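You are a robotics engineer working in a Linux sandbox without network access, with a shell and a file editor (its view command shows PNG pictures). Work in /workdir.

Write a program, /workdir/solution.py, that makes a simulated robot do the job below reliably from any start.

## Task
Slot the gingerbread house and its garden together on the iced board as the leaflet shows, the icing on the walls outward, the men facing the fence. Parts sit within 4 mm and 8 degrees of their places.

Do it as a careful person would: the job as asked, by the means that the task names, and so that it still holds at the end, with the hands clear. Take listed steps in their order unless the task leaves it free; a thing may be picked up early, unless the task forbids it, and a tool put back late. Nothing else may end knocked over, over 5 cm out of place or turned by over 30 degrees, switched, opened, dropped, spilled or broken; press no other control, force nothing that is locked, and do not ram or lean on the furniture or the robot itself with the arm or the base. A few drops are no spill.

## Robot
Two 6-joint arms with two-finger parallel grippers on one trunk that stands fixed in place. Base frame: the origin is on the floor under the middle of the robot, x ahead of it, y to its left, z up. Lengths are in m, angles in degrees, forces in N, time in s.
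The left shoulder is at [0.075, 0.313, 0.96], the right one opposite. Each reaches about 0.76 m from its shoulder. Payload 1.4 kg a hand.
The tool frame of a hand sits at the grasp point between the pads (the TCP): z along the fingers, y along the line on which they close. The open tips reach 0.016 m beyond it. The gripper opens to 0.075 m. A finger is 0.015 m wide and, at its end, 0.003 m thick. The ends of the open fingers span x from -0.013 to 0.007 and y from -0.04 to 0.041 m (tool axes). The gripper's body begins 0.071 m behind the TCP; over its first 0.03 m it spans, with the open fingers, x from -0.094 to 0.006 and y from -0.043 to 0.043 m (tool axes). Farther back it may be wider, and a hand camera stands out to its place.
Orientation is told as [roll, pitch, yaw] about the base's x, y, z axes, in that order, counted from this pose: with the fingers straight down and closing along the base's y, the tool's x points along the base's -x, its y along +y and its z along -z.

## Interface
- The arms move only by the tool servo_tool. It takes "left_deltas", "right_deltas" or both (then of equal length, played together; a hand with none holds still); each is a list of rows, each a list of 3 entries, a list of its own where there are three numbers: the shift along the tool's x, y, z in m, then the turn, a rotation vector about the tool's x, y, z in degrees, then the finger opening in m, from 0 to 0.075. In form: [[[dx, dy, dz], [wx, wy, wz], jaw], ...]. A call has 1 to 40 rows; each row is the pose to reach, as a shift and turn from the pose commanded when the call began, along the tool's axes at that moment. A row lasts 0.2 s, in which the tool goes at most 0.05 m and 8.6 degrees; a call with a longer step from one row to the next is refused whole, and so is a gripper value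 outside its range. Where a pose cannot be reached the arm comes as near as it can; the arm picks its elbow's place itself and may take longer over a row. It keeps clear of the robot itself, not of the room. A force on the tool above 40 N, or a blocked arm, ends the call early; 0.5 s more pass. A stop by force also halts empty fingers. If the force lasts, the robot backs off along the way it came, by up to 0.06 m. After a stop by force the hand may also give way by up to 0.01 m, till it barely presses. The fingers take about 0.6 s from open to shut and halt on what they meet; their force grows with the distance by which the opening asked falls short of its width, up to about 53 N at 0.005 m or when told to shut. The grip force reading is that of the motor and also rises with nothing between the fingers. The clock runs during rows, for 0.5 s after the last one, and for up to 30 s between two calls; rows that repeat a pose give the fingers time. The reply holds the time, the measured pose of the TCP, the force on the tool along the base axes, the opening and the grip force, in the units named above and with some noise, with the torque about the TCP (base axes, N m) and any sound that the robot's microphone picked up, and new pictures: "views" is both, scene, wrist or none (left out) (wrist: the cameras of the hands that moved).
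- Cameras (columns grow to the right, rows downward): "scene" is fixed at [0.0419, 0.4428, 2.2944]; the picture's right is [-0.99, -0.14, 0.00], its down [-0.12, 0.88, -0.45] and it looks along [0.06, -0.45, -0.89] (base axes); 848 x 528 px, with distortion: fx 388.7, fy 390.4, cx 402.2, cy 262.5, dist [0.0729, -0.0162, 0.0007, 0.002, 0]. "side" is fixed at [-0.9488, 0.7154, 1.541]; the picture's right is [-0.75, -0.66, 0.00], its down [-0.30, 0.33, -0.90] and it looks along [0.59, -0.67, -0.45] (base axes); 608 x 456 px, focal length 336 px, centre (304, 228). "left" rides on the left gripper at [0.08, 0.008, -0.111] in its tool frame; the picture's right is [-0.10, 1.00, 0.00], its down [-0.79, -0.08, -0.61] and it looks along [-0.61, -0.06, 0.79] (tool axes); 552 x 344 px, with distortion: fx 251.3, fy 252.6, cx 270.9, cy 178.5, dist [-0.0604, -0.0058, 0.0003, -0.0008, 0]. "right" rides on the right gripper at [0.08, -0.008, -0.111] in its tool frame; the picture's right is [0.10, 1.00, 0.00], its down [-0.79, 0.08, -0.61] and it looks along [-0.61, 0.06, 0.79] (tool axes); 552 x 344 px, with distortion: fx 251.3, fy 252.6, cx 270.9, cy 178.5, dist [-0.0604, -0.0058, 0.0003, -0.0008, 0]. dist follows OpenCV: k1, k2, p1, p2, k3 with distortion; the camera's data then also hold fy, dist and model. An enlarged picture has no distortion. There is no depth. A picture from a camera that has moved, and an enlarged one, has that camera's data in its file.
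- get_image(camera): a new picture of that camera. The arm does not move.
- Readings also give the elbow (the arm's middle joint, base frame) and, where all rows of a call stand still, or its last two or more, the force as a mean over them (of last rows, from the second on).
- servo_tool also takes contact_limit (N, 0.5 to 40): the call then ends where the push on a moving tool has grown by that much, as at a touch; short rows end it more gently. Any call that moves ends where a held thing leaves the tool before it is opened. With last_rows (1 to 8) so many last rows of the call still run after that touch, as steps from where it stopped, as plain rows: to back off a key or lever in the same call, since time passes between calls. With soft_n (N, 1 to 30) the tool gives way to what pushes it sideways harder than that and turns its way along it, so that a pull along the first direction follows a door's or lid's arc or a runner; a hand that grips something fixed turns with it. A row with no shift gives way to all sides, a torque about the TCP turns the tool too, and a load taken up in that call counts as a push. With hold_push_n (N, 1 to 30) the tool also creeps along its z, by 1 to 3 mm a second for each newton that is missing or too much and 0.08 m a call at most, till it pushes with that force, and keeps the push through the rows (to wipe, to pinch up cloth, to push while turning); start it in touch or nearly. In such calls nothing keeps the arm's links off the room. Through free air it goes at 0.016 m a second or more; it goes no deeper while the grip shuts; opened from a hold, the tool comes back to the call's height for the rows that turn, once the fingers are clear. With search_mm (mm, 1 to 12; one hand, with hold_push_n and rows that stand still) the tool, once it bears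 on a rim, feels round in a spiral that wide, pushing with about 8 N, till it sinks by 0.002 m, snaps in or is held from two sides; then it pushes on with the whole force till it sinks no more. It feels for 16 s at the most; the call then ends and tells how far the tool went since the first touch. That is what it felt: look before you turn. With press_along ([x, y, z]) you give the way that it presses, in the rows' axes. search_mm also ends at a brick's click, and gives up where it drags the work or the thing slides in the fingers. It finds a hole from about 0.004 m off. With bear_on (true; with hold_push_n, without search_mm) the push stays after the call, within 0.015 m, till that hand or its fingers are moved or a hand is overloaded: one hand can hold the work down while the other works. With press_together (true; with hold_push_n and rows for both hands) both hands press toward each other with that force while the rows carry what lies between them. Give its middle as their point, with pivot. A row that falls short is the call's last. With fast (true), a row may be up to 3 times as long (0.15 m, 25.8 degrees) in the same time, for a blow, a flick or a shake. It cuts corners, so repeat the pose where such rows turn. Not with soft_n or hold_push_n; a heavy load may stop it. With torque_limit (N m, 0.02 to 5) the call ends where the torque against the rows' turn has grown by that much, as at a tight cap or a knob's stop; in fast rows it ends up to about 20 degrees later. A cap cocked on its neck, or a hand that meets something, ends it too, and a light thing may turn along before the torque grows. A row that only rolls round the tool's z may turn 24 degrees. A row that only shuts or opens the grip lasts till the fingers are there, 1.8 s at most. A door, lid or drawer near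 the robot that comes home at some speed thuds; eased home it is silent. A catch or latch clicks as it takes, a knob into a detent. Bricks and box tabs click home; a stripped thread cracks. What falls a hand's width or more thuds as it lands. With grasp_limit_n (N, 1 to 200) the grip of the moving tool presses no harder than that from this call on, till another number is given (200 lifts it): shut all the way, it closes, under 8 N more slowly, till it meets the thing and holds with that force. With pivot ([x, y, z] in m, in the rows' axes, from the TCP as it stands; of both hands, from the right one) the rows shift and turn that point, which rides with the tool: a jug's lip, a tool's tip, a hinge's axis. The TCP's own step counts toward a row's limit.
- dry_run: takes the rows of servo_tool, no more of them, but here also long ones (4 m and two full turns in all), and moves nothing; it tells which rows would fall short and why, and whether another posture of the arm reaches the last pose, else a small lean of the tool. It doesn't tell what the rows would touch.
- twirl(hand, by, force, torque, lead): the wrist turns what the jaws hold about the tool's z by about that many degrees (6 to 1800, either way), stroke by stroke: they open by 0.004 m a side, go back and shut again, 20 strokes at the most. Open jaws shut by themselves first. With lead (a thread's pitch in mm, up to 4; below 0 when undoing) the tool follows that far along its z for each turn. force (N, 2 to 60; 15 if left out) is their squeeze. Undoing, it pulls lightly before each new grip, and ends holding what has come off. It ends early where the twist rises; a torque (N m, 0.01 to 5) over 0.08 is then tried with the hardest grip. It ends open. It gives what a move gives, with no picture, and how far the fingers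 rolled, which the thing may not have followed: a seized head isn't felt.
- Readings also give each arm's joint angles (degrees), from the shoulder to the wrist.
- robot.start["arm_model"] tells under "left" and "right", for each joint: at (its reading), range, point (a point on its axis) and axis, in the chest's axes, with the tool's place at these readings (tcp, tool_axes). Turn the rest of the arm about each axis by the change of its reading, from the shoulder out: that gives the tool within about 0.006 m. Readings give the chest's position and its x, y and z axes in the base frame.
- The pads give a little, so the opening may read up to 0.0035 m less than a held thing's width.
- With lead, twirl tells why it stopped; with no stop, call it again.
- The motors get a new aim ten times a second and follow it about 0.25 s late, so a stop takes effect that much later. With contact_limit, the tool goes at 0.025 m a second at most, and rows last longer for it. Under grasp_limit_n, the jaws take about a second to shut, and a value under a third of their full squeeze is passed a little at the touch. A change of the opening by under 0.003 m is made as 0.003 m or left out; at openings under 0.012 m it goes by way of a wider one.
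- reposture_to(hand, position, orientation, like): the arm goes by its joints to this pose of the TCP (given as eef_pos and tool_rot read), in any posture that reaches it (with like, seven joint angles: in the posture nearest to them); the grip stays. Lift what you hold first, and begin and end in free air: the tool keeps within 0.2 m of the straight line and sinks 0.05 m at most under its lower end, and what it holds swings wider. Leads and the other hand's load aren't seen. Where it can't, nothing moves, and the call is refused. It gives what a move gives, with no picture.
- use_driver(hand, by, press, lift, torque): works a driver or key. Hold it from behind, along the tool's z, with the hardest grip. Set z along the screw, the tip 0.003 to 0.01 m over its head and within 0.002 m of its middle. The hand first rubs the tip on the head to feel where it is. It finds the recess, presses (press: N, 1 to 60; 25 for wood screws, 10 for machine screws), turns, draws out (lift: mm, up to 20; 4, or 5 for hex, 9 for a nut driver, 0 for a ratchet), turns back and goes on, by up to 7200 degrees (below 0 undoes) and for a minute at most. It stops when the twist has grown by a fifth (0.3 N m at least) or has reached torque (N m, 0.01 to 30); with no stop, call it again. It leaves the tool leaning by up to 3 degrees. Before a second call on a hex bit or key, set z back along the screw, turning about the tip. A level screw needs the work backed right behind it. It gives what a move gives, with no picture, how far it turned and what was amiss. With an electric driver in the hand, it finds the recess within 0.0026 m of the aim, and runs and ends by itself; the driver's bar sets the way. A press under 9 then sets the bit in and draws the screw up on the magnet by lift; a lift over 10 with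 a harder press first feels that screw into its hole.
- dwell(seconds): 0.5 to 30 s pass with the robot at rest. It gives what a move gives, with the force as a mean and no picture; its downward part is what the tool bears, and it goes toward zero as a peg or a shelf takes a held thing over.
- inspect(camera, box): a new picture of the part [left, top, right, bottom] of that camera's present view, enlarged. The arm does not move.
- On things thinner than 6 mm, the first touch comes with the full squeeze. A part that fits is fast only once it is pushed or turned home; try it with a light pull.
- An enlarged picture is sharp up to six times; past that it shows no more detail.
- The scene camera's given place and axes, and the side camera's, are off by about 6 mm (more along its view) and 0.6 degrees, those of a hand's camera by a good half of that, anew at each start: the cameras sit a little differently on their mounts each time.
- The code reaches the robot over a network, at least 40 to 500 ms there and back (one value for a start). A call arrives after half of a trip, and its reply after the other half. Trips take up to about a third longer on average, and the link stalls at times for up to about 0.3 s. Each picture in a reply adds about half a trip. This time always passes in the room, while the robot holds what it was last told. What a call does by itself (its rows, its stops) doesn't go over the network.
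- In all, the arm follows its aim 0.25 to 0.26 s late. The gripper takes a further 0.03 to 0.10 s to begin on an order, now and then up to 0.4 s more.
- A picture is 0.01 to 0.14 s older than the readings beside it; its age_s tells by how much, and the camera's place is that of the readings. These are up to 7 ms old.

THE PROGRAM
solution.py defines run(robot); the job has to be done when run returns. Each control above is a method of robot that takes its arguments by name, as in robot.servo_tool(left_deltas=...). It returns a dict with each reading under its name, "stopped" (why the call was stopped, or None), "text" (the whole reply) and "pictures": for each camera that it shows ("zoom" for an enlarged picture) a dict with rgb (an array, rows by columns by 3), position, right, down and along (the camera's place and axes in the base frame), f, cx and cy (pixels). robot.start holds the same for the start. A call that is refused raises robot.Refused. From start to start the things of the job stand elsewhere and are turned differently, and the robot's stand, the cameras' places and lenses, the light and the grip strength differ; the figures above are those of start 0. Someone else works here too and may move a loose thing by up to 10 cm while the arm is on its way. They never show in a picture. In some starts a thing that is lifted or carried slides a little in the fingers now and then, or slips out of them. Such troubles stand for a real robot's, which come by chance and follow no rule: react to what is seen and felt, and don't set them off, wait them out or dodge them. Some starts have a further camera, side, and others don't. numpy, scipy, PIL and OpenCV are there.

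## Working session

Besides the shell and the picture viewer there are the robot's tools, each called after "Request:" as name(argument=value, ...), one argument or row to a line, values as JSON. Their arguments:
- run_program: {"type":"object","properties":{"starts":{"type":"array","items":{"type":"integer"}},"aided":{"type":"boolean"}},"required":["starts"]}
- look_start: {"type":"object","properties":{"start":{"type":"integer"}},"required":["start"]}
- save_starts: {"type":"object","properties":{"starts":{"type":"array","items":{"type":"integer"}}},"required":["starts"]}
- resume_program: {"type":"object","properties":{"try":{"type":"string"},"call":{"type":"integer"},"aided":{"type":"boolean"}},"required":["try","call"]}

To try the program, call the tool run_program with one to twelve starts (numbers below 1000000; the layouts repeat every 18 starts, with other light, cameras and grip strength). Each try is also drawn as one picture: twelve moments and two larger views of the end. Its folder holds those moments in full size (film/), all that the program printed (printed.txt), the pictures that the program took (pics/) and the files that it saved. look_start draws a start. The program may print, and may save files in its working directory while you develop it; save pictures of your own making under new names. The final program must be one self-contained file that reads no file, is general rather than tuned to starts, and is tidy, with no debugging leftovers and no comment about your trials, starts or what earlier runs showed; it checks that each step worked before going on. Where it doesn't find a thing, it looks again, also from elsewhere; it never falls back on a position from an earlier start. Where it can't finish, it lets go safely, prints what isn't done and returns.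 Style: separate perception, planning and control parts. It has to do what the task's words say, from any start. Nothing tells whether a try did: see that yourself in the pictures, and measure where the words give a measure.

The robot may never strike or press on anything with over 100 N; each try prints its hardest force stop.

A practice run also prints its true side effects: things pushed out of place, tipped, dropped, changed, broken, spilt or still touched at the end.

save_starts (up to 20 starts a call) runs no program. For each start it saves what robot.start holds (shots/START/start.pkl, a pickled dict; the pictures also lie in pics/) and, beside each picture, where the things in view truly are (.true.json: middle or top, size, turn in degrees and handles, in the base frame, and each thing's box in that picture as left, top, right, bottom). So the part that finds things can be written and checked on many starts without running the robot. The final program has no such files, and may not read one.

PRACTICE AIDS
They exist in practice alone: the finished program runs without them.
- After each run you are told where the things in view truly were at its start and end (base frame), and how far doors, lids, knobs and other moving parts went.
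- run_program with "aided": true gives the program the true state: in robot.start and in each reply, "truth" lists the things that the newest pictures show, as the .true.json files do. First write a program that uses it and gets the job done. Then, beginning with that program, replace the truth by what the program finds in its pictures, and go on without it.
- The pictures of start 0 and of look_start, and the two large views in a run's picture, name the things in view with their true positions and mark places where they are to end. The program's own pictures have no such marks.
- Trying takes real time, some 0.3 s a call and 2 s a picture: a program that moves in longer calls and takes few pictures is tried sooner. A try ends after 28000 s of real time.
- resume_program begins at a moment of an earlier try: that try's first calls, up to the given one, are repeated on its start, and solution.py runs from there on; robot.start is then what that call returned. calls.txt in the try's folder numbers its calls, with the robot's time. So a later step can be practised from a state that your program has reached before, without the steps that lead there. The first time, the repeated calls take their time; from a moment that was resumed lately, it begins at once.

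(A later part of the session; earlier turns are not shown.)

```bash
cd /workdir && cat src/e_planning.py
```

```text
# ======================================================================================
# Planning
# ======================================================================================

# The room that a travelling hand keeps, and how much farther than usual it backs off from the other hand.
TRAVEL_ROOM, PASSING = 0.025, 0.03
MEETING_TURN = 60 * DEG
BERTHS = {GRIPPER: 0.04, TRUNK.shape: 0.012}
# The arms reach every slot of a rack at this x or nearer, and of the board when it lies about like this.
# Racks that are closer in than this y make room for it, but by no more than their leeway.
RACK_X, RACK_Y, RACK_LEEWAY = 0.5, {"left": 0.29, "right": -0.33}, 0.038
BOARD_X, BOARD_Y, BOARD_YAW = 0.368, -0.05, -72 * DEG

# An arm's hold on a part: `pose` is that of the tool in the part's frame, `opening` that of the fingers before it.
Grip = collections.namedtuple("Grip", "score arm pinch pose opening")
# The same for a slab, with the width between the fingers and the number of stages through which the arm can take it.
Handle = collections.namedtuple("Handle", "score arm pose width opening count key")


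def best_first(scores, work_out):
    """The best of some options, each of which scores at most so much. `work_out(number)` gives an option as a tuple
    that begins with its true score, or None if it will not do."""
    best = None
    for number in np.argsort(-scores):
        if scores[number] <= (best[0] if best else -np.inf):
            break
        best = highest([best, work_out(number)])
    return best


def farther(way, by):
    return way + by * unit(way)


def sway(points):
    """By how much more a tilt of the hand swings points on it than it does the finger tips."""
    return np.clip(1 - points[:, 2] / 0.025, 1, 4)


class Planner:
    """Chooses grips, viewpoints and routes that the arms can reach and that keep clear of everything."""

    def __init__(self, world):
        self.world, self.random = world, np.random.default_rng(0)
        self.hands, self.failed_handles = [arm.tool for arm in world.arms.values()], collections.Counter()

    def room(self, points, skip=(), more=()):
        """How far each point is from the nearest thing, the table or the back of the work area; 4 cm at most."""
        world, flat = self.world, points.reshape(-1, 3)
        height = flat[:, 2] - world.table
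        room = np.minimum(height - world.unseen, world.back + height / 4 - flat[:, 0]).clip(max=0.04)
        for body in [*world.scene(), world.cradle, TRUNK, *more]:
            if body not in skip:
                local, (low, high) = apply(inverse(body.world), flat), body.shape.box
                outside, berth = np.maximum(low - local, local - high), BERTHS.get(body.shape, 0)
                near = np.flatnonzero((outside < room[:, None] + berth).all(1))
                if len(near):
                    distance = outside[near].max(1) if isinstance(body, Slab) else body.shape.distance(local[near])
                    room[near] = np.minimum(room[near], distance - berth)
        return room.reshape(points.shape[:-1])

    def ease(self, poses, points, skip, least=0.0):
        """The least room, beyond `least`, that points on the tool have at these poses, for how much they sway."""
        return ((self.room(apply(poses, points), [*skip, *self.hands]) - least) / sway(points)).min()

    def _clear(self, T, opening, lift, skip, least):
        """The ease that a hand has at a pose and on its way from there along `lift`."""
        return self.ease(shifted(np.array([T] * 3), np.outer([0, 0.4, 1], lift)), gripper_points(opening), skip, least)

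    @staticmethod
    def _reach(arm, poses, lift):
        """The arm's margin at poses of the tool and on its way from them along `lift`."""
        return np.minimum(arm.margin(arm.solve(poses)), arm.margin(arm.solve(shifted(poses, lift))))

    def free_arms(self, first):
        return sorted((arm for arm in self.world.arms.values() if arm.load is None), key=lambda arm: arm.name != first)

    # ---- taking a part and putting it in ----

    def _placing(self, arm, part, grips, goals, least):
        """For each goal and each grip, what it costs to get the part there; infinite where the margin is too small."""
        places = goals[:, None] @ grips
        margin = self._reach(arm, places, goals[0, :3, 2] * part.kind.rise)
        travel = np.abs(arm.solve(places) - arm.solve(part.world @ grips)).sum(-1)
        upright = goals[:, None, :3, 2] @ goals[0, :3, 2]
        return np.where(margin > least, np.maximum(16 - margin, 0) + 0.5 * travel + 30 * (1 - upright), np.inf)

    def choose_goal(self, arm, part, grip, goals, leeway=0):
        """Of the goals for a part in this grip, the best that the arm reaches: (score, number), or None."""
        pinch, rise = part.kind.pinch, goals[0, :3, 2] * part.kind.rise
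        scores = -self._placing(arm, part, grip[None], goals, 2 - leeway)[:, 0]

        def work_out(number):
            room = min(self._clear(goals[number] @ grip, opening, rise, [part], pinch.room - 2 * leeway * MM)
                       for opening in (pinch.openings[-1], pinch.width)[:1 if pinch.thin else 2])
            return (scores[number] - 1200 * max(0.005 - room, 0), number) if room > 0 else None
        return best_first(scores, work_out)

    def can_place(self, arm, part, goals):
        """Whether an arm could put a part at one of the goals, if it had the right grip on it."""
        grips = part.kind.pinch.grips
        costs = self._placing(arm, part, grips, goals, 1).min(0)
        return any(self.choose_goal(arm, part, grips[k], goals, 1) for k in np.argsort(costs) if costs[k] < np.inf)

    def widest(self, part, pinch, T, least):
        """The widest opening with which the fingers have room at a pose and on their way to it, or None."""
        lift = part.world[:3, :3] @ pinch.clear
        if self._clear(T, pinch.width, lift, [part], least) > 0:
            return next((each for each in pinch.openings if self._clear(T, each, lift, [part], least) > 0), None)

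    def choose_grip(self, arm, part, pinch, sequel, costs=0):
        """The best grip of a pinch for taking a part, or None. `sequel(pose)` tells what a grip costs later on, as a
        tuple that begins with a score of -costs at most, or None if the grip leads nowhere."""
        picks = part.world @ pinch.grips
        margin = np.minimum(arm.margin(arm.solve(picks)), self._reach(arm, picks, part.world[:3, :3] @ pinch.clear) + 3)
        scores = np.where((margin > 2) & (picks[:, 2, 2] < 0.2), np.minimum(margin, 16) - pinch.costs, -np.inf)

        def work_out(number):
            opening = self.widest(part, pinch, picks[number], pinch.room)
            later = opening and sequel(pinch.grips[number])
            return later and Grip(scores[number] + later[0], arm, pinch, pinch.grips[number], opening)
        return best_first(scores - costs, work_out)

    def placing_grip(self, arm, part, goals, leeway=0):
        pinch = part.kind.pinch
        return self.choose_grip(arm, part, pinch, lambda grip: self.choose_goal(arm, part, grip, goals, leeway),
                                self._placing(arm, part, pinch.grips, goals, 2 - leeway).min(0))

    def direct_grip(self, part, goals):
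        """A grip that takes a part and also puts it at one of the goals, by its own hand if that can. Or None."""
        return next(filter(None, (self.placing_grip(arm, part, goals, leeway)
                                  for leeway in (0, 1) for arm in self.free_arms(part.hand))), None)

    def any_grip(self, part, goals=None):
        """A grip that takes a part, or None. With goals, one from which it can be brought into a grip for them."""
        def sequel(arm, pinch, grip):
            if part.lies or goals is None:
                return (0,)
            takings = next(self._takings(part, Grip(0, arm, pinch, grip, None), goals), None)
            return takings and takings[0]
        return highest(self.choose_grip(arm, part, pinch, functools.partial(sequel, arm, pinch))
                       for arm in self.free_arms(part.hand) for pinch in part.kind.pinches)

    # ---- changing the grip ----

    @staticmethod
    def _between_hands(A, first, B, second, axes=np.eye(3)):
        """The ease between two open hands at these poses in their pinches, as one or the other comes or goes."""
        points, tree = gripper_points(first.openings[0]), gripper_tree(second.openings[0])
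        ways = farther(first.clear, PASSING), -farther(second.clear, PASSING)
        poses = shifted(np.array([A] * 5), np.vstack([np.zeros(3), *ways, *np.divide(ways, 3)]) @ axes.T)
        distance, nearest = tree.query(apply(inverse(B) @ poses, points), distance_upper_bound=0.06)
        return (distance / np.maximum(sway(points), sway(tree.data).take(nearest, mode="clip"))).min()

    def _takings(self, part, given, goals):
        """The grips in which the other hand can take a part from a given grip, as a ranked list for each pinch.
        First come those for putting it in at one of the goals. Then, if the giving hand can do that, those that
        leave it the top of the part, or else those that leave it the foot."""
        taker, (own, *others) = self.world.other(given.arm), part.kind.pinches
        if not self.can_place(given.arm, part, goals):
            others.sort(key=lambda each: -each.way[2])
        for rank, pinch in enumerate([own, *others]):
            poses, costs = pinch.grips[::2], pinch.costs[::2]
            costs = costs + (self._placing(taker, part, poses, goals, 2).min(0) / 3 if pinch is own else 4 + 4 * rank)
            eases = ((self._between_hands(given.pose, given.pinch, poses[k], pinch), k)
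                     for k in np.argsort(costs)[:36] if costs[k] < np.inf)
            grips = ranked(Grip(700 * min(ease - 0.015, 0) - costs[k], taker, pinch, poses[k], pinch.openings[0])
                           for ease, k in eases if ease > 0.006)
            suits = (grip for grip in grips if pinch is not own or self.choose_goal(taker, part, grip.pose, goals))
            grips = list(itertools.islice(suits, 8))
            if grips:
                yield grips

    def _meeting(self, part, given, taken):
        """The best pose in the air between the arms for a part to go from one grip to another: (score, pose, taken)."""
        grips, count = (given, taken), 30000
        poses = np.array([np.eye(4)] * count)
        poses[:, :3, :3] = Rotation.from_quat(self.random.standard_normal((count, 4))).as_matrix()
        poses[:, :3, 3] = self.random.uniform([0.3, -0.1, 0.16], [0.42, 0.1, 0.3], (count, 3)) + self.world.table * UP
        poses, margins = poses @ pose(*-part.shape.middle), np.full(count, 16.0)
        for _, arm, pinch, grip, _ in grips:
            reach = self._reach(arm, poses @ grip, poses[:, :3, :3] @ farther(pinch.clear, PASSING))
            usable = (reach > 8) & (np.abs(arm.solve(poses @ grip)[:, 0]) < MEETING_TURN)
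            poses, margins = poses[usable], np.minimum(margins, reach)[usable]
        joints = {grip.arm: grip.arm.solve(poses @ grip.pose) for grip in grips}
        first, second = (forearm(arm.side, angles) for arm, angles in joints.items())
        apart = np.linalg.norm(first[:, :, None] - second[:, None], axis=-1).min((1, 2), initial=1)
        travel = sum(np.abs(angles - arm.joints).sum(1) for arm, angles in joints.items())
        scores = np.where(apart > 0.13, taken.score + margins - 1.5 * travel, -np.inf)
        scores[np.argsort(-scores)[60:]] = -np.inf

        def work_out(number):
            T = poses[number]
            A, B = (tool_pose(arm.side, angles[number] - arm.offsets) for arm, angles in joints.items())
            by_motors = self._between_hands(A, given.pinch, B, taken.pinch, T[:3, :3])
            points = np.vstack([part.shape.sparse, *(apply(each.pose, gripper_points(each.opening)) for each in grips)])
            if by_motors > 0.004 and self.room(apply(T, points), [part, *self.hands]).min() > TRAVEL_ROOM:
                return scores[number] - 1000 * max(0.008 - by_motors, 0), T, taken
        return best_first(scores, work_out)

    def choose_meeting(self, giver, goals):
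        """A pose of the held part in the air and the grip in which the other hand takes it there: if it can be,
        one for the goals, or one from which the part can be handed back for them."""
        part, own = giver.load, giver.load.kind.pinch
        given = Grip(0, giver, giver.pinch, inverse(giver.held), giver.pinch.openings[0])

        def leads_on(meeting):
            grip = meeting[2]
            return grip.pinch is own or any(each.pinch is own and self._meeting(part, grip, each)
                                            for each in next(self._takings(part, grip, goals), ()))
        for grips in self._takings(part, given, goals):
            meetings = ranked(filter(None, (self._meeting(part, given, grip) for grip in grips)))
            if meetings:
                return next(filter(leads_on, meetings), meetings[0])[1:]
        raise Setback("there is no way to hand it over")

    def choose_layover(self, arm, goals):
        """A place on the arm's rack where it can lay the held part down, to take it again for one of the goals."""
        part, rack, best = arm.load, self.world.racks[arm.name], None
        there = copy.copy(part)
        there.parent = rack
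        for there.local in (shifted(placed(arm.side * x, y, 0, yaw), part.home[2, 3] * UP)
                            for y in (-160, -30, -90, -190) for x in (30, 90, -20) for yaw in range(0, 360, 30)):
            if self.room(apply(there.world, part.shape.sparse), [part, rack, *self.hands]).min() > 0.015:
                goal = self.choose_goal(arm, part, inverse(arm.held), there.world @ part.kind.turns)
                grip = goal and self.placing_grip(arm, there, goals)
                best = highest([best, grip and (goal[0] + grip.score, there.local)])
            if best and best[0] > 8:
                break
        if best is None:
            raise Setback("there is no place to take a new grip on it")
        return best[1]

    def choose_spot(self, arm):
        """A pose of the tool that leaves the held part just over a free piece of a rack, or else of the table."""
        world, count, points = self.world, 2500, self.hand_points(arm)
        poses, (left, right) = self._tilted_poses(count), (world.front_of(hand)[1] for hand in SIDES)
        poses[:, :2, 3] = self.random.uniform([0.33, right - 0.06], [0.54, left + 0.06], (count, 2))
        floors = [world.support(T[:3, 3]) for T in poses]
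        heights = 0.003 - apply(poses, points)[..., 2].min(1)
        poses[:, 2, 3] = heights + [world.floor(T[:3, 3]) for T in poses]
        costs = [0.05 if slab is None else np.inf if slab is world.board else 0 for slab in floors]
        scores = np.where(self._reach(arm, poses, UP * 0.05) > 8, -heights - costs, -np.inf)

        def work_out(number):
            room = self.room(apply(shifted(poses[number], UP * 0.03), points), [arm.load, *self.hands]).min()
            return (scores[number] - 4 * max(0.03 - room, 0), poses[number]) if room > 0.014 else None
        spot = best_first(scores, work_out)
        if spot is None:
            raise Setback("there is no room to put it down")
        return spot[1]

    def _tilted_poses(self, count):
        """Poses of the tool at the origin, at random, with the fingers more or less down."""
        angles = self.random.uniform([-25, -60, -180], [25, 25, 180], (count, 3))
        poses = np.array([FINGERS_DOWN] * count)
        poses[:, :3, :3] = Rotation.from_euler("xyz", angles, degrees=True).as_matrix() @ FINGERS_DOWN[:3, :3]
        return poses

    def choose_slant(self, seating, attempt):
        """The slant at which a held part best enters its opening; at a later attempt the next best that will do."""
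        arm, part = seating.arm, seating.part
        hand, skip = self.hand_points(arm), [part, seating.slab, *part.rests_on]

        def worth(slant):
            poses = np.array([seating.slanted(slant, part.kind.entry + up, 1.25) for up in (0, 0.012)])
            margin, room = arm.margin(arm.solve(poses)).min(), self.ease(poses, hand, skip)
            seen = np.abs(slant.ways @ arm.held[0, :3]).max(initial=0)
            return min(margin, 10) + min(2 * room / MM, 10) + 4 * seen if margin > 2 and room > 0 else margin - 30
        options = ranked((worth(slant), slant) for slant in part.kind.slants[::-1])
        usable = [slant for value, slant in options if value > options[0][0] - 8]
        return usable[attempt % len(usable)]

    # ---- sliding the board and the racks ----

    def working_place(self, slab, slack):
        """The way to a place at which the arms reach all of a slab, or None if it lies within `slack` of that."""
        world, (x, y, z), yaw = self.world, slab.world[:3, 3], yaw_of(slab.world)
        if slab is not world.board:
            hand = next(hand for hand in SIDES if world.racks[hand] is slab)
            aside = np.clip(RACK_Y[hand], *(slab.lay_at[1, 3] + np.array([-1, 1]) * RACK_LEEWAY))
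            inward, outward = max(x - RACK_X, 0), max(SIDES[hand] * (aside - y), 0)
            return [pose(x - inward, y + SIDES[hand] * outward, z, yaw)] if max(inward, outward) > slack else None
        racks = list(world.racks.values())
        middles = np.linspace(*(rack.world[:3, 3] for rack in racks), 200)
        middles[:, 0], middles[:, 2] = max(BOARD_X, world.front + 0.01), z
        free = np.min([rack.shape.distance(apply(inverse(rack.world), middles)) for rack in racks], axis=0)
        middle = middles[np.argmax(np.minimum(free, 0.178) - 0.05 * np.abs(middles[:, 1] - BOARD_Y))]
        if np.abs([x - middle[0] - 0.005, y - middle[1], 0.3 * wrap(yaw - BOARD_YAW)]).max() < slack:
            return None
        return [pose(*middle, turn) for turn in (yaw, BOARD_YAW)]

    @staticmethod
    def stages(slab, way):
        """Poses of a slab, a short step apart, from where it lies through the poses of a way."""
        poses = [slab.world]
        for goal in way:
            start = poses[-1]
            shift, turn = goal[:3, 3] - start[:3, 3], wrap(yaw_of(goal) - yaw_of(start))
            count = 1 + int(max(np.linalg.norm(shift) / 0.015, abs(turn) / (8 * DEG)))
            poses += [pose(*(start[:3, 3] + shift * k / count), yaw_of(start) + turn * k / count)
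                      for k in range(1, count + 1)]
        return np.array(poses)

    def in_the_way(self, slab, stages):
        """The loose things that sliding a slab would push, drag or set rolling."""
        world, things = self.world, []
        for part in world.parts:
            if part.found and part.seat is None and part.parent in (None, *world.slabs) and not world.at_home(part):
                rides = part.shape is ROOF and part.parent is slab and part.world[2, 2] > np.cos(4 * DEG)
                local = apply(np.linalg.inv(stages), apply(part.world, part.shape.sparse))[..., :2]
                outside = np.maximum(slab.shape.box[0, :2] - local, local - slab.shape.box[1, :2]).max(-1)
                if outside.min() < 0.015 and not rides:
                    things.append(part)
        return things

    def choose_handle(self, slab, stages):
        """A hold by which to slide a slab through the stages, or through as many of them as can be."""
        options = []
        for x, y, width, tips in slab.handles:
            opening = width + (0.005 if tips < 0 else 0.02)
            if tips > 0 and self.room(apply(slab.world, np.array([[x, y, tips]])), [slab])[0] > 0:
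                continue
            off_centre = np.linalg.norm([x, y] - slab.shape.box[:, :2].mean(0))
            for heading, lean in itertools.product((0, np.pi), np.arange(-45, 46, 7.5) * DEG):
                grip = pose(x, y, 0, heading) @ pose(pitch=lean) @ FINGERS_DOWN
                grip[2, 3] = tips - apply(grip, gripper_points(opening))[:, 2].min()
                for arm in self.free_arms("left"):
                    margins, key = self._reach(arm, stages @ grip, UP * 0.05), (slab, arm, x, y)
                    count = int(np.cumprod(margins > 6).sum())
                    if count > min(3, len(stages) - 1):
                        score = (100 * count / len(stages) + min(margins[:count].min(), 20) - 0.15 * abs(lean) / DEG
                                 - 60 * off_centre + 100 * width - 15 * self.failed_handles[key])
                        options.append(Handle(score, arm, grip, width, opening, count, key))
        riders = [body for body in self.world.scene() if body.hangs_on(slab)]
        for each in ranked(options):
            if self._clear(stages[0] @ each.pose, each.opening, UP * 0.05, [slab], 0.002) > 0 and all(
                    self._clear(T @ each.pose, each.opening, UP * 0.05, riders, 0.004) > 0
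                    for T in stages[:each.count:3]):
                return each
        raise Setback(f"no hand gets a hold on the {slab.name}")

    # ---- looking and moving about ----

    def choose_showing(self, arm):
        """Joint angles at which the held part hangs clear over the front of the board and faces the other hand."""
        x, y, z = self.world.board.world[:3, 3] + [-0.05, 0.07 * arm.side, 0]
        poses = np.array([pose(x, y, z + up, -arm.side * turn * DEG, -lean * DEG) @ FINGERS_DOWN
                          for up in (0.12, 0.15, 0.18, 0.21) for lean in (10, 25, 40) for turn in (0, 25)])
        room = self.room(apply(poses, self.hand_points(arm)), [arm.load, *self.hands]).min(1)
        return arm.solve(poses[np.argmax(np.minimum(arm.margin(arm.solve(poses)), 12) + 600 * room)])

    def choose_view(self, arm, lens, points, distance, along=UP, used=(), avoid=(), backdrop=None):
        """Joint angles from which the camera sees most of the points, from about this distance, from a new side,
        as nearly as may be along a line, and with enough of a slab as a backdrop."""
        random, count, centre = self.random, 8000, points.mean(0)
        poses = self._tilted_poses(count)
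        rays = unit(random.uniform([-0.6, -0.5, 1], [0.6, 0, 1], (count, 3))) * distance
        aims = apply(arm.camera.local, rays * random.uniform(0.8, 1.2, (count, 1)))
        poses[:, :3, 3] = centre - (poses[:, :3, :3] @ aims[..., None])[..., 0]
        other = self.world.other(arm)
        on_own_side = arm.side * (poses[:, 1, 3] - other.tool.world[1, 3]) > 0.07
        poses = poses[(arm.margin(arm.solve(poses)) > 7) & on_own_side]
        poses = poses[self.apart(arm, arm.solve(poses)) > 0.04]
        hand, skip = self.hand_points(arm), [arm.tool, arm.load]
        poses = poses[self.room(apply(poses, hand[::12]), skip, avoid).min(1, initial=1) > TRAVEL_ROOM]
        joints, cameras = arm.solve(poses), poses @ arm.camera.local
        sight = unit(centre - cameras[:, :3, 3])

        def shown(targets):
            return lens.shows(lens.pixels(apply(np.linalg.inv(cameras), targets)), 15)
        seen = shown(points)
        score = 0.5 * np.abs(sight @ along) - 0.03 * np.abs(joints - arm.joints).sum(1) - (sight[:, 2] > -0.4)
        if backdrop is not None:
            score += 0.7 * rising(shown(apply(backdrop.world, backdrop.shape.sparse)).mean(1), 0.1, 0.6)
        for earlier in used:
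            score -= 0.5 * rising(sight @ unit(centre - earlier), np.cos(25 * DEG), 1)
        blockers = [body for body in self.world.scene()
                    if body not in (arm.tool, other.load) and not isinstance(body, Slab)]
        order = np.argsort(-score - seen.mean(1))[:300]
        score = [score[k] + (seen[k] & ~hidden(cameras[k, :3, 3], points, blockers)).mean() for k in order]
        for k in order[np.argsort(score)[::-1]]:
            if self.room(apply(poses[k], hand), skip, avoid).min() > TRAVEL_ROOM:
                return joints[k]
        raise Setback("there is no place to look from")

    def apart(self, arm, joints):
        """For an array of joint angles, about how much room there is between the arm and the other one."""
        def spine(side, joints):
            hand = apply(tool_pose(side, joints), np.array([[-44, 0, -130], [-44, 0, -80], [85, 0, -122]]) * MM)
            return np.concatenate([forearm(side, joints), hand], -2)
        other = self.world.other(arm)
        offsets = spine(arm.side, joints)[:, :, None] - spine(other.side, other.joints)
        return np.linalg.norm(offsets, axis=-1).min((1, 2), initial=1) - 0.09

    @staticmethod
    def hand_points(arm):
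        """Points over the gripper and over what it holds, in the tool's frame."""
        points = gripper_points(max(arm.jaw, arm.opening))[::2]
        if arm.load is None:
            return points
        return np.vstack([points, apply(arm.held, arm.load.shape.sparse)])

    def route(self, arm, goal):
        """Joint angles, a set for each row, that lead to the goal over everything in the way."""
        ends, points = np.array([arm.joints, goal]), self.hand_points(arm)
        skip = [arm.load, arm.tool]
        poses = tool_pose(arm.side, ends)
        at_ends = apply(poses, points)
        room_at_ends = self.room(at_ends, skip)
        inward = unit((ARM_BASE * [1, arm.side, 1] - poses[:, :3, 3]) * [1, 1, 0])

        def by_way_of(shifts):
            over = arm.within_range(joint_angles(arm.side, shifted(poses, shifts)))
            path = self._rows(arm, [ends[0], *over, ends[1]])
            along = apply(tool_pose(arm.side, np.vstack([path, (path[1:] + path[:-1]) / 2])), points)
            room = self.room(along, skip)
            wanted = (room_at_ends[:, None] + 0.3 * np.linalg.norm(along - at_ends[:, None], axis=-1)).min(0)
            off_trunk = trunk_room(arm.side, np.vstack([ends, path]) - arm.offsets)
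            slack = min((room - np.minimum(wanted, TRAVEL_ROOM)).min(), off_trunk.min() - min(*off_trunk[:2], 0.015))
            return (slack, path) if room.min() > min(room_at_ends.min(), 0.004) - 0.002 else None

        detours, best = [(0, 0, 0), (4, 0, 0), (3, 5, 0), (9, 0, 0), (6, 0, 5), (12, 0, 3), (10, 0, 9)], None
        for pair in sorted(itertools.product(detours, detours), key=np.sum):
            up, back, home = np.array(pair).T[..., None] / 100
            best = highest([best, by_way_of(up * UP - back * poses[:, :3, 2] + home * inward)])
            if best and best[0] > -0.002:
                break
        for _ in range(0 if best else 100):
            best = highest([best, by_way_of(self.random.normal(0.04 * UP, 0.06, (2, 3)))])
            if best and best[0] > -0.005:
                break
        if best is None:
            raise Setback("there is no clear way")
        return best[1]

    @staticmethod
    def _rows(arm, corners):
        rows = []
        for start, end in zip(corners, corners[1:]):
            poses = tool_pose(arm.side, np.linspace(start, end, 9))
            steps = np.array([gap(A, B) for A, B in zip(poses, poses[1:])])
            count = 8 * max(np.linalg.norm(steps[:, :3], axis=1).max() / 0.03,
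                            np.linalg.norm(steps[:, 3:], axis=1).max() / (6.5 * DEG))
            rows += list(np.linspace(start, end, int(count + 0.95) + 1)[1:])
        return np.array(rows + [corners[-1]])
```

```bash
cd /workdir && sed -n 1,290p src/g_job.py
```

```text
# ======================================================================================
# The job
# ======================================================================================

# How often a part may turn out not to sit in its place before it is given up.
PATIENCE = 12


class Builder:
    """Does the job step by step, checks each step, and tries again where one has not worked."""

    def __init__(self, robot):
        self.arms = {name: Arm(robot, name) for name in SIDES}
        self.world = World(self.arms)
        self.eyes, self.planner = Eyes(robot, self.world), Planner(self.world)
        self.parked, self.attempts, self.setbacks = set(), collections.Counter(), collections.Counter()

    # ---- moving about ----

    def move(self, arm, joints):
        self.parked.discard(arm)
        arm.back_out()
        arm.follow(self.planner.route(arm, arm.within_range(joints)), free=True)

    def park(self, arm):
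        if arm not in self.parked:
            self.move(arm, arm.solve(pose(0.3, 0.42 * arm.side, ARM_BASE[2]) @ FINGERS_DOWN))
            self.parked.add(arm)

    def travel(self, arm, joints):
        """Take an arm to joint angles, once the other arm is out of its way."""
        self.park(self.world.other(arm))
        self.move(arm, joints)

    def recover(self):
        """After a setback: note what has left the fingers, open them if they hold no part, and back out."""
        for arm in self.arms.values():
            if arm.jaw == 0:
                arm.rest()
            if arm.load is not None and not arm.grips(arm.pinch.width):
                self.world.lose(arm.load)
            if arm.load is None and arm.jaw == 0:
                arm.set_jaw(max(arm.opening + 0.006, 0.016))
            arm.back_out()

    def persist(self, what, step, tries):
        """Do a step, and after a setback do it again. Returns whether it has worked."""
        for number in range(tries + 1):
            try:
                if number:
                    self.recover()
                if number < tries:
                    step()
                    return True
            except Setback as setback:
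                print(f"{what}: {setback}")
        return False

    # ---- finding things ----

    def look_for(self, arm, points, distance, found, tries, used=(), **wishes):
        """Look at points from one side after another, till `found()` is true of the picture."""
        for _ in range(tries):
            self.park(self.world.other(arm))
            self.move(arm, self.planner.choose_view(arm, self.eyes.latest[arm], points, distance, used=used, **wishes))
            used = [*used, self.eyes.picture(arm).eye]
            if found():
                return True
        return False

    def find_slab(self, arm, slab, reach=0.135, turn=36 * DEG):
        eyes, points = self.eyes, apply(slab.world, slab.shape.sparse)
        if not self.look_for(arm, points, 0.36,
                             lambda: slab.found and eyes.track(arm, slab) or eyes.find(arm, slab, reach, turn), 4):
            raise Setback(f"the {slab.name} is nowhere to be seen")

    def spot(self, arm, part, centre):
        """Search the latest picture for a part that lies about, and make sure of it from another side unless it
        lies where it belongs. Returns whether it is there."""
        world, eyes = self.world, self.eyes
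        if not eyes.find_loose(arm, part, centre, 0.19):
            return False
        if world.at_home(part):
            return True
        slab = world.nearest_slab(part.middle)
        first = eyes.latest[arm].kept(slab, self.planner.hands)

        def again():
            earlier = [first] if eyes.track(arm, slab) else []
            return eyes.refit_loose(arm, part, [part.world], earlier)
        part.found = self.look_for(arm, apply(part.world, part.shape.sparse[::3]), 0.24, again, 2, [first.eye],
                                   along=part.world[:3, 2 if part.lies else 1], backdrop=slab)
        return part.found

    def find(self, part):
        """Find a part: in a slot near where it was last, or lying there, about a rack or about the board."""
        world, last = self.world, part.lost_at
        for slab, seat in ((world.board, part.goal), (world.racks[part.hand], part.home)) if last is not None else ():
            if np.linalg.norm(apply(slab.world @ seat, part.shape.middle)[:2] - last[:2]) < 0.04:
                part.parent, part.local, part.seat = slab, seat, seat
                part.found = self.examine(part) > LIKELY
                if part.found:
                    return
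                part.seat = None
        fronts = [world.front_of(hand) for hand in sorted(SIDES, key=lambda hand: hand != part.hand)]
        for centre in (last, fronts[0], np.mean(fronts, axis=0), fronts[1], world.board.world[:3, 3]):
            if centre is not None:
                centre = np.r_[centre[:2], world.floor(centre)]
                arm = self.arms[part.hand if abs(centre[1]) < 0.1 else "left" if centre[1] > 0 else "right"]

                def found():
                    self.eyes.track(arm, world.nearest_slab(centre))
                    return self.spot(arm, part, centre)
                if self.look_for(arm, centre + box_points((-0.12, -0.15, 0), (0.12, 0.15, 0), 0.04), 0.34, found, 2):
                    return
        raise Setback("it is nowhere to be seen")

    def first_look(self):
        """Learn what the pictures from the start tell: how the cameras sit, and perhaps where the board is."""
        eyes, board = self.eyes, self.world.board
        board.local = pose(0.43, 0, self.world.table + board.height)
        for arm in self.arms.values():
            eyes.calibrate(arm)
            if eyes.find(arm, board, *((0.06, 12 * DEG) if board.found else (0.18, np.pi))):
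                eyes.balance_on_board(arm)

    def survey(self):
        """Find the board, the racks with the parts in their slots, and the parts that lie loose."""
        world = self.world
        for hand, arm in self.arms.items():
            self.find_slab(arm, world.board, 0.18, np.pi)
            self.eyes.balance_on_board(arm)
            rack = world.racks[hand]
            if not rack.found:
                rack.local = pose(0.53, 0.35 * arm.side, world.table + rack.height, -90 * DEG)
            self.find_slab(arm, rack, 0.15)
        world.note_extent()
        for part in world.parts:
            if not part.found:
                self.persist(part.name, lambda: self.find(part), 2)

    def approach(self, arm, slab, target, clear):
        """Stop short of the pose `target()` and look at the slab under it, or else at the nearest one.
        Returns whether that pose is still the same."""
        before, short = target(), farther(clear, 0.02)
        self.travel(arm, arm.solve(shifted(before, short)))
        if slab is None:
            self.eyes.picture(arm)
            self.eyes.track(arm, self.world.nearest_slab(before[:3, 3]))
        elif not self.eyes.locate(arm, slab):
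            self.find_slab(arm, slab)
            self.travel(arm, arm.solve(shifted(target(), short)))
            self.eyes.picture(arm)
        return near(before, target())

    # ---- sliding the board and the racks ----

    def slide(self, slab, way):
        """Pinch a slab and slide it along a way, or as far along it as one grip reaches."""
        for part in self.planner.in_the_way(slab, self.planner.stages(slab, way)):
            self.persist(part.name, lambda: self.stow(part), 3)
        self.empty_hands()
        _, arm, grip, width, opening, count, key = self.planner.choose_handle(slab, self.planner.stages(slab, way))
        arm.jaw = opening
        if not self.approach(arm, slab, lambda: slab.world @ grip, UP * 0.035):
            raise Setback(f"the {slab.name} has been moved")
        try:
            arm.reach_in(slab.world @ grip, UP * 0.035, (opening - width) / 3)
            arm.shut(width, SLAB_GRIP_FORCE if width > THICK * MM else 18)
        except Setback:
            self.planner.failed_handles[key] += 1
            raise
        grip = inverse(slab.world) @ arm.tool.world
        try:
            arm.drag(self.planner.stages(slab, way)[1:count] @ grip)
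        finally:
            now = arm.tool.world @ inverse(grip)
            slab.local = pose(*now[:2, 3], slab.world[2, 3], yaw_of(now))
            self.world.estimator.loosen(slab, 0.01, 4 * DEG)
        arm.set_jaw(opening)
        arm.way_out = shifted(arm.tool.world, UP * 0.055)
        arm.back_out()
        if not self.eyes.locate(arm, slab):
            self.find_slab(arm, slab)

    def arrange(self, slab, slack=0.022):
        """Slide a slab to where the arms reach all of it."""
        for _ in range(3):
            way = self.planner.working_place(slab, slack)
            if way is not None:
                self.slide(slab, way)

    def restore(self, rack):
        """Slide a rack back to where it lay, as far as the board leaves room."""
        for _ in range(3):
            short = (rack.lay_at - rack.world)[:2, 3]
            if short[0] > 0.012 and np.linalg.norm(short) > 0.025:
                self.slide(rack, [shifted(rack.world, [short[0], 0, 0])])

    # ---- getting a part into a hand ----

    def grasp(self, part, grip, firmly=True):
        """Pinch a part where it is, or just cage it."""
        if grip is None:
            raise Setback("no grip reaches it")
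        arm, pinch, eyes, planned = grip.arm, grip.pinch, self.eyes, part.world
        arm.jaw = grip.opening

        def approach():
            if not self.approach(arm, part.parent, lambda: part.world @ grip.pose, part.world[:3, :3] @ pinch.clear):
                raise Setback("it has been moved")
        approach()
        if not (eyes.refit_loose(arm, part, [part.world]) if part.seat is None else eyes.refit_seated(arm, part)):
            if part.seat is None or self.examine(part) < DOUBTFUL:
                self.world.lose(part)
                raise Setback("it is not where it was")
            approach()
        if not near(planned, part.world, 25, 15):
            raise Setback("it lies differently")
        lift = part.world[:3, 2] * (part.kind.rise + 0.01) if part.fitted else UP * 0.045
        play, self.attempts[part] = (grip.opening - pinch.width) / 4, 0
        if part.fitted:
            self.world.disturb(part)
        try:
            arm.reach_in(part.world @ grip.pose, part.world[:3, :3] @ pinch.clear, play, pinch.dip)
            arm.take(part, grip, firmly)
        except Setback:
            if not part.fitted:
                self.world.lose(part)
            raise
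        arm.way_out = shifted(arm.tool.world, lift)

    def pick_up(self, part, goals):
        """Take a part in the best grip for the goals. If there is none, make room for the fingers and try later."""
        world, planner = self.world, self.planner
        world.back = max(world.back, part.middle[0] + 0.06)
        grip = planner.direct_grip(part, goals) or planner.any_grip(part, goals)
        if grip is None and part.seat is None:
            other = world.neighbour(part)
            if other is not None and other.fitted:
                self.stow(other)
            elif other is not None:
                self.grasp(other, planner.any_grip(other))
                self.put_down(world.holder(other))
                self.find(other)
            world.lose(part)
        self.grasp(part, grip)

    def watch(self, arm, later):
        """Bring the other hand's camera to where it sees the held part from the side, clear of the holding hand
        now and at a later pose. Returns that arm, or None if there is no such place."""
        watcher, points = self.world.other(arm), apply(arm.load.world, arm.load.shape.sparse[::3])
        try:
            watcher.jaw = WIDE_OPEN
            self.move(watcher, self.planner.choose_view(
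                watcher, self.eyes.latest[watcher], points, 0.28, arm.tool.world[:3, 1],
                avoid=[Body("hand", GRIPPER, later)], backdrop=self.world.board))
        except Setback:
            return None
        return watcher

    def align(self, arm, watcher, slab):
        if not self.eyes.align(arm, watcher, arm.load, slab):
            self.find_slab(self.world.other(arm), slab)
            raise Setback(f"the {slab.name} was out of sight")

    def show(self, arm):
        """Show the held part to the other hand's camera, to see how it sits in the fingers."""
        self.travel(arm, self.planner.choose_showing(arm))
        self.align(arm, self.watch(arm, arm.tool.world), self.world.board)

    def hand_over(self, giver, goals):
        part, taker = giver.load, self.world.other(giver)
        self.show(giver)
        meeting, grip = self.planner.choose_meeting(giver, goals)
        self.travel(giver, giver.solve(meeting @ inverse(giver.held)))
        taker.jaw, clear = grip.opening, part.world[:3, :3] @ grip.pinch.clear
        self.move(taker, taker.solve(shifted(part.world @ grip.pose, farther(clear, PASSING))))
        self.eyes.refit_held(taker, part)
        taker.reach_in(part.world @ grip.pose, clear, (grip.opening - grip.pinch.width) / 4)
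        taker.take(part, grip)
        giver.load, taker.way_out = None, None
        giver.set_jaw(giver.pinch.openings[0])
        giver.way_out = shifted(giver.tool.world, part.world[:3, :3] @ farther(giver.pinch.clear, PASSING))
        giver.back_out()

    def fetch(self, part, slab, place):
        """Get a part into a hand that can put it in a place on a slab. Returns that arm, and the place as it suits."""
```

```bash
cd /workdir && sed -n 290,530p src/g_job.py
```

```text
        """Get a part into a hand that can put it in a place on a slab. Returns that arm, and the place as it suits."""
        world, planner, places = self.world, self.planner, place @ part.kind.turns
        self.empty_hands(part)
        for _ in range(4):
            if not part.found:
                self.find(part)
            if world.holder(part) is None:
                self.pick_up(part, slab.world @ places)
            arm = world.holder(part)
            if arm.pinch is part.kind.pinch:
                goal = planner.choose_goal(arm, part, inverse(arm.held), slab.world @ places, 2)
                if goal is not None:
                    return arm, places[goal[1]]
            if part.lies:
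                self.lay(part, world.racks[arm.name], planner.choose_layover(arm, slab.world @ places))
            elif slab is world.board and self.attempts[part]:
                self.stow(part)
            else:
                self.hand_over(arm, slab.world @ places)
        raise Setback("no hand holds it the right way")

    # ---- putting it in ----

    def bring_over(self, seating):
        """Bring a held part over its place, and see how it sits in the fingers. The other hand's camera sees that
        best: at the place itself if the part faces it there, or else on the way. Returns that arm if it stays."""
        arm, part = seating.arm, seating.part
        height = part.kind.rise + 0.008
        faces = seating.slab is self.world.board and abs(seating.tool(0)[1, 1]) > 0.7
        if not faces:
            self.show(arm)
        seating.slant = self.planner.choose_slant(seating, self.attempts[part])
        self.attempts[part] += 1
        self.travel(arm, arm.solve(seating.start(height)))
        watcher = self.watch(arm, seating.tool(0)) if faces else None
        self.align(arm, watcher, seating.slab)
        if np.linalg.norm(gap(arm.tool.world, seating.start(height))[:3]) > 0.03:
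            raise Setback(f"the {seating.slab.name} has been moved")
        return watcher

    def work_in(self, seating, watcher):
        """Work a held part home. Where the feel leaves a doubt, look, and try again by what that shows.
        Returns the arm that watches, if any."""
        arm, part = seating.arm, seating.part
        for _ in range(3):
            if seating.work_home() and not (part.kind.pegged and seating.final):
                return watcher
            if part.shape is RIDGE_STICK or seating.height() > 0.016:
                raise Setback("it does not go in")
            arm.rest()
            if watcher is None and not part.lies:
                watcher = self.watch(arm, arm.way_out)
            self.align(arm, watcher, seating.slab)
            if seating.lies_home():
                return watcher
        raise Setback("it does not go all the way in")

    def carry(self, part, slab, place):
        """Take a part, work it into a place on a slab and let go of it. Returns the arm that watches, if any."""
        arm, goal = self.fetch(part, slab, place)
        seating = Seating(arm, part, slab, goal)
        watcher = self.bring_over(seating)
        arm.way_out = shifted(seating.start(part.kind.rise), UP * 0.005)
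        if seating.final:
            self.world.disturb(part)
        watcher = self.work_in(seating, watcher)
        self.let_go(seating)
        return watcher

    def let_go(self, seating):
        """Leave a part that is home standing straight. A biscuit comes to rest in a cage, so that it does not tip."""
        arm, part, pinch = seating.arm, seating.part, seating.arm.pinch
        seating.set_straight()
        if pinch.thin and arm.jaw != CAGE:
            arm.set_jaw(CAGE)
            seating.set_straight()
        arm.set_jaw(self.planner.widest(part, pinch, arm.tool.world, pinch.room + 0.002) or pinch.openings[-1])
        arm.load, part.parent, part.local, part.seat = None, seating.slab, seating.goal, seating.goal
        arm.way_out = shifted(arm.tool.world, part.world[:3, :3] @ farther(pinch.clear, 0.015))
        arm.back_out()

    def lay(self, part, rack, place):
        """Put a part on a rack or in one of its slots."""
        self.carry(part, rack, place)
        if part.lies:
            part.local, part.seat = place, None

    def stow(self, part):
        self.lay(part, self.world.racks[part.hand], part.home)

    def put_down(self, arm):
        """Lay the held part down wherever there is room."""
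        spot = self.planner.choose_spot(arm)
        self.travel(arm, arm.solve(shifted(spot, UP * 0.04)))
        arm.way_out = arm.tool.world
        arm.line(spot, pace=0.005)
        arm.set_jaw(arm.pinch.openings[0])
        self.world.lose(arm.load)
        arm.back_out()

    def empty_hands(self, keep=None):
        for part in self.world.parts:
            if part is not keep and self.world.holder(part) is not None:
                self.persist(part.name, lambda: self.stow(part), 1)
            if part is not keep and self.world.holder(part) is not None:
                self.put_down(self.world.holder(part))

    def uncover(self, part):
        """Take off what lies on a part."""
        for other in self.world.upon(part)[::-1]:
            if other.fitted:
                self.uncover(other)
                self.stow(other)

    # ---- checking ----

    def examine(self, part):
        """Look how a part sits in its seat, from up to three sides. Returns how well it is seen there."""
        eyes, arm, seen = self.eyes, self.planner.free_arms(part.hand)[0], []

        def settled():
            if eyes.track(arm, part.parent):
                seen.append((eyes.examine(arm, part), part.local))
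            return bool(seen) and (seen[-1][0] > LIKELY and part.sits() or len(seen) > 1 and highest(seen)[0] > LIKELY)
        self.look_for(arm, apply(part.world, part.shape.sparse[::3]), 0.24, settled, 3,
                      along=part.world[:3, 2 if part.lies else 1], backdrop=part.parent)
        if not seen:
            self.find_slab(arm, part.parent)
            raise Setback(f"the {part.parent.name} was out of sight")
        score, part.local = highest(seen)
        return score

    def straighten(self, part):
        """Bring a part that leans or has shifted in its seat back there. A biscuit is just nudged, not pinched."""
        board, seat = self.world.board, part.seat
        self.grasp(part, self.planner.direct_grip(part, board.world @ seat[None]), not part.kind.pinch.thin)
        self.let_go(Seating(self.world.holder(part), part, board, seat))

    def confirm(self, arm):
        """Check the pending parts on the board of which the arm's latest picture leaves no doubt."""
        for part in self.world.pending():
            part.checked = part.fitted and self.eyes.confirm(arm, part)

    def review(self):
        """Look once more at all parts that later work may have disturbed, to check them."""
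        world, eyes, board = self.world, self.eyes, self.world.board
        for part in world.parts:
            part.checked = False
        for arm in self.arms.values():
            points = [apply(part.world, part.shape.sparse[::12]) for part in world.pending()]
            if points and self.look_for(arm, np.vstack(points), 0.3, lambda: eyes.locate(arm, board), 2,
                                        backdrop=board):
                self.confirm(arm)

    # ---- the whole ----

    def put_in(self, part):
        """Put a part in its place on the board. A grip that has not done it in several attempts is made anew."""
        world = self.world
        self.uncover(part)
        if world.holder(part) is not None and self.attempts[part] > 4:
            self.stow(part)
        for slab in (world.racks[part.hand], world.board) if world.holder(part) is None else ():
            self.persist(slab.name, lambda: self.arrange(slab, 0.04), 2)
        if not any(self.planner.can_place(arm, part, world.goals(part)) for arm in self.arms.values()):
            self.arrange(world.board, 0.01)
            raise Setback("no hand reaches its place")
        watcher = self.carry(part, world.board, part.goal)
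        if watcher is not None and self.eyes.locate(watcher, world.board):
            self.confirm(watcher)

    def advance(self, part):
        """Do the next thing that a part needs: put it in, look at it, and take it out again or set it straight."""
        world = self.world
        if not part.found:
            self.find(part)
        if not part.fitted:
            self.put_in(part)
        if part.checked:
            return
        if self.examine(part) < DOUBTFUL:
            world.lose(part)
            raise Setback("it is not in its place")
        if not part.is_down():
            self.uncover(part)
            self.empty_hands()
            self.pick_up(part, world.goals(part))
            raise Setback("it is not down in its place")
        part.checked = part.sits()
        if not part.checked and not set(part.rests_on) & set(self.due()):
            self.straighten(part)

    def due(self):
        """The pending parts, but for those that are in their places and will not sit any better."""
        return [part for part in self.world.pending() if not part.fitted or self.setbacks[part] < PATIENCE]

    def work_through(self):
        """Work on the first part that is due, till none is. Returns False if one of them cannot be put in."""
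        self.setbacks.clear()
        while self.due():
            part = self.due()[0]
            if self.setbacks[part] >= PATIENCE:
                return False
            self.persist(part.name, lambda: self.advance(part), 1)
            self.setbacks[part] += 0 if part.checked else 1 if part.found else 2
        return True

    def build(self):
        """Do the job. Returns the parts that are not known to sit in their places."""
        world = self.world
        self.first_look()
        if self.persist("survey", self.survey, 3):
            for slab in world.slabs[::-1]:
                self.persist(slab.name, lambda: self.arrange(slab), 5)
            for _ in range(4):
                if not self.work_through() or not world.disturbed:
                    break
                world.disturbed = False
                self.persist("review", self.review, 3)
        return world.pending()

    def tidy_up(self):
        """Let go of everything, slide the racks back and take the hands away."""
        self.persist("hands", self.empty_hands, 2)
        for rack in self.world.racks.values():
            if rack.lay_at is not None:
                self.persist(rack.name, lambda: self.restore(rack), 3)
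        for arm in self.arms.values():
            self.persist(arm.name + " arm", lambda: self.park(arm), 2)


def run(robot):
    builder = Builder(robot)
    undone = builder.build()
    builder.tidy_up()
    print("Not done: " + ", ".join(part.name for part in undone) if undone else "All parts are in their places.")
```

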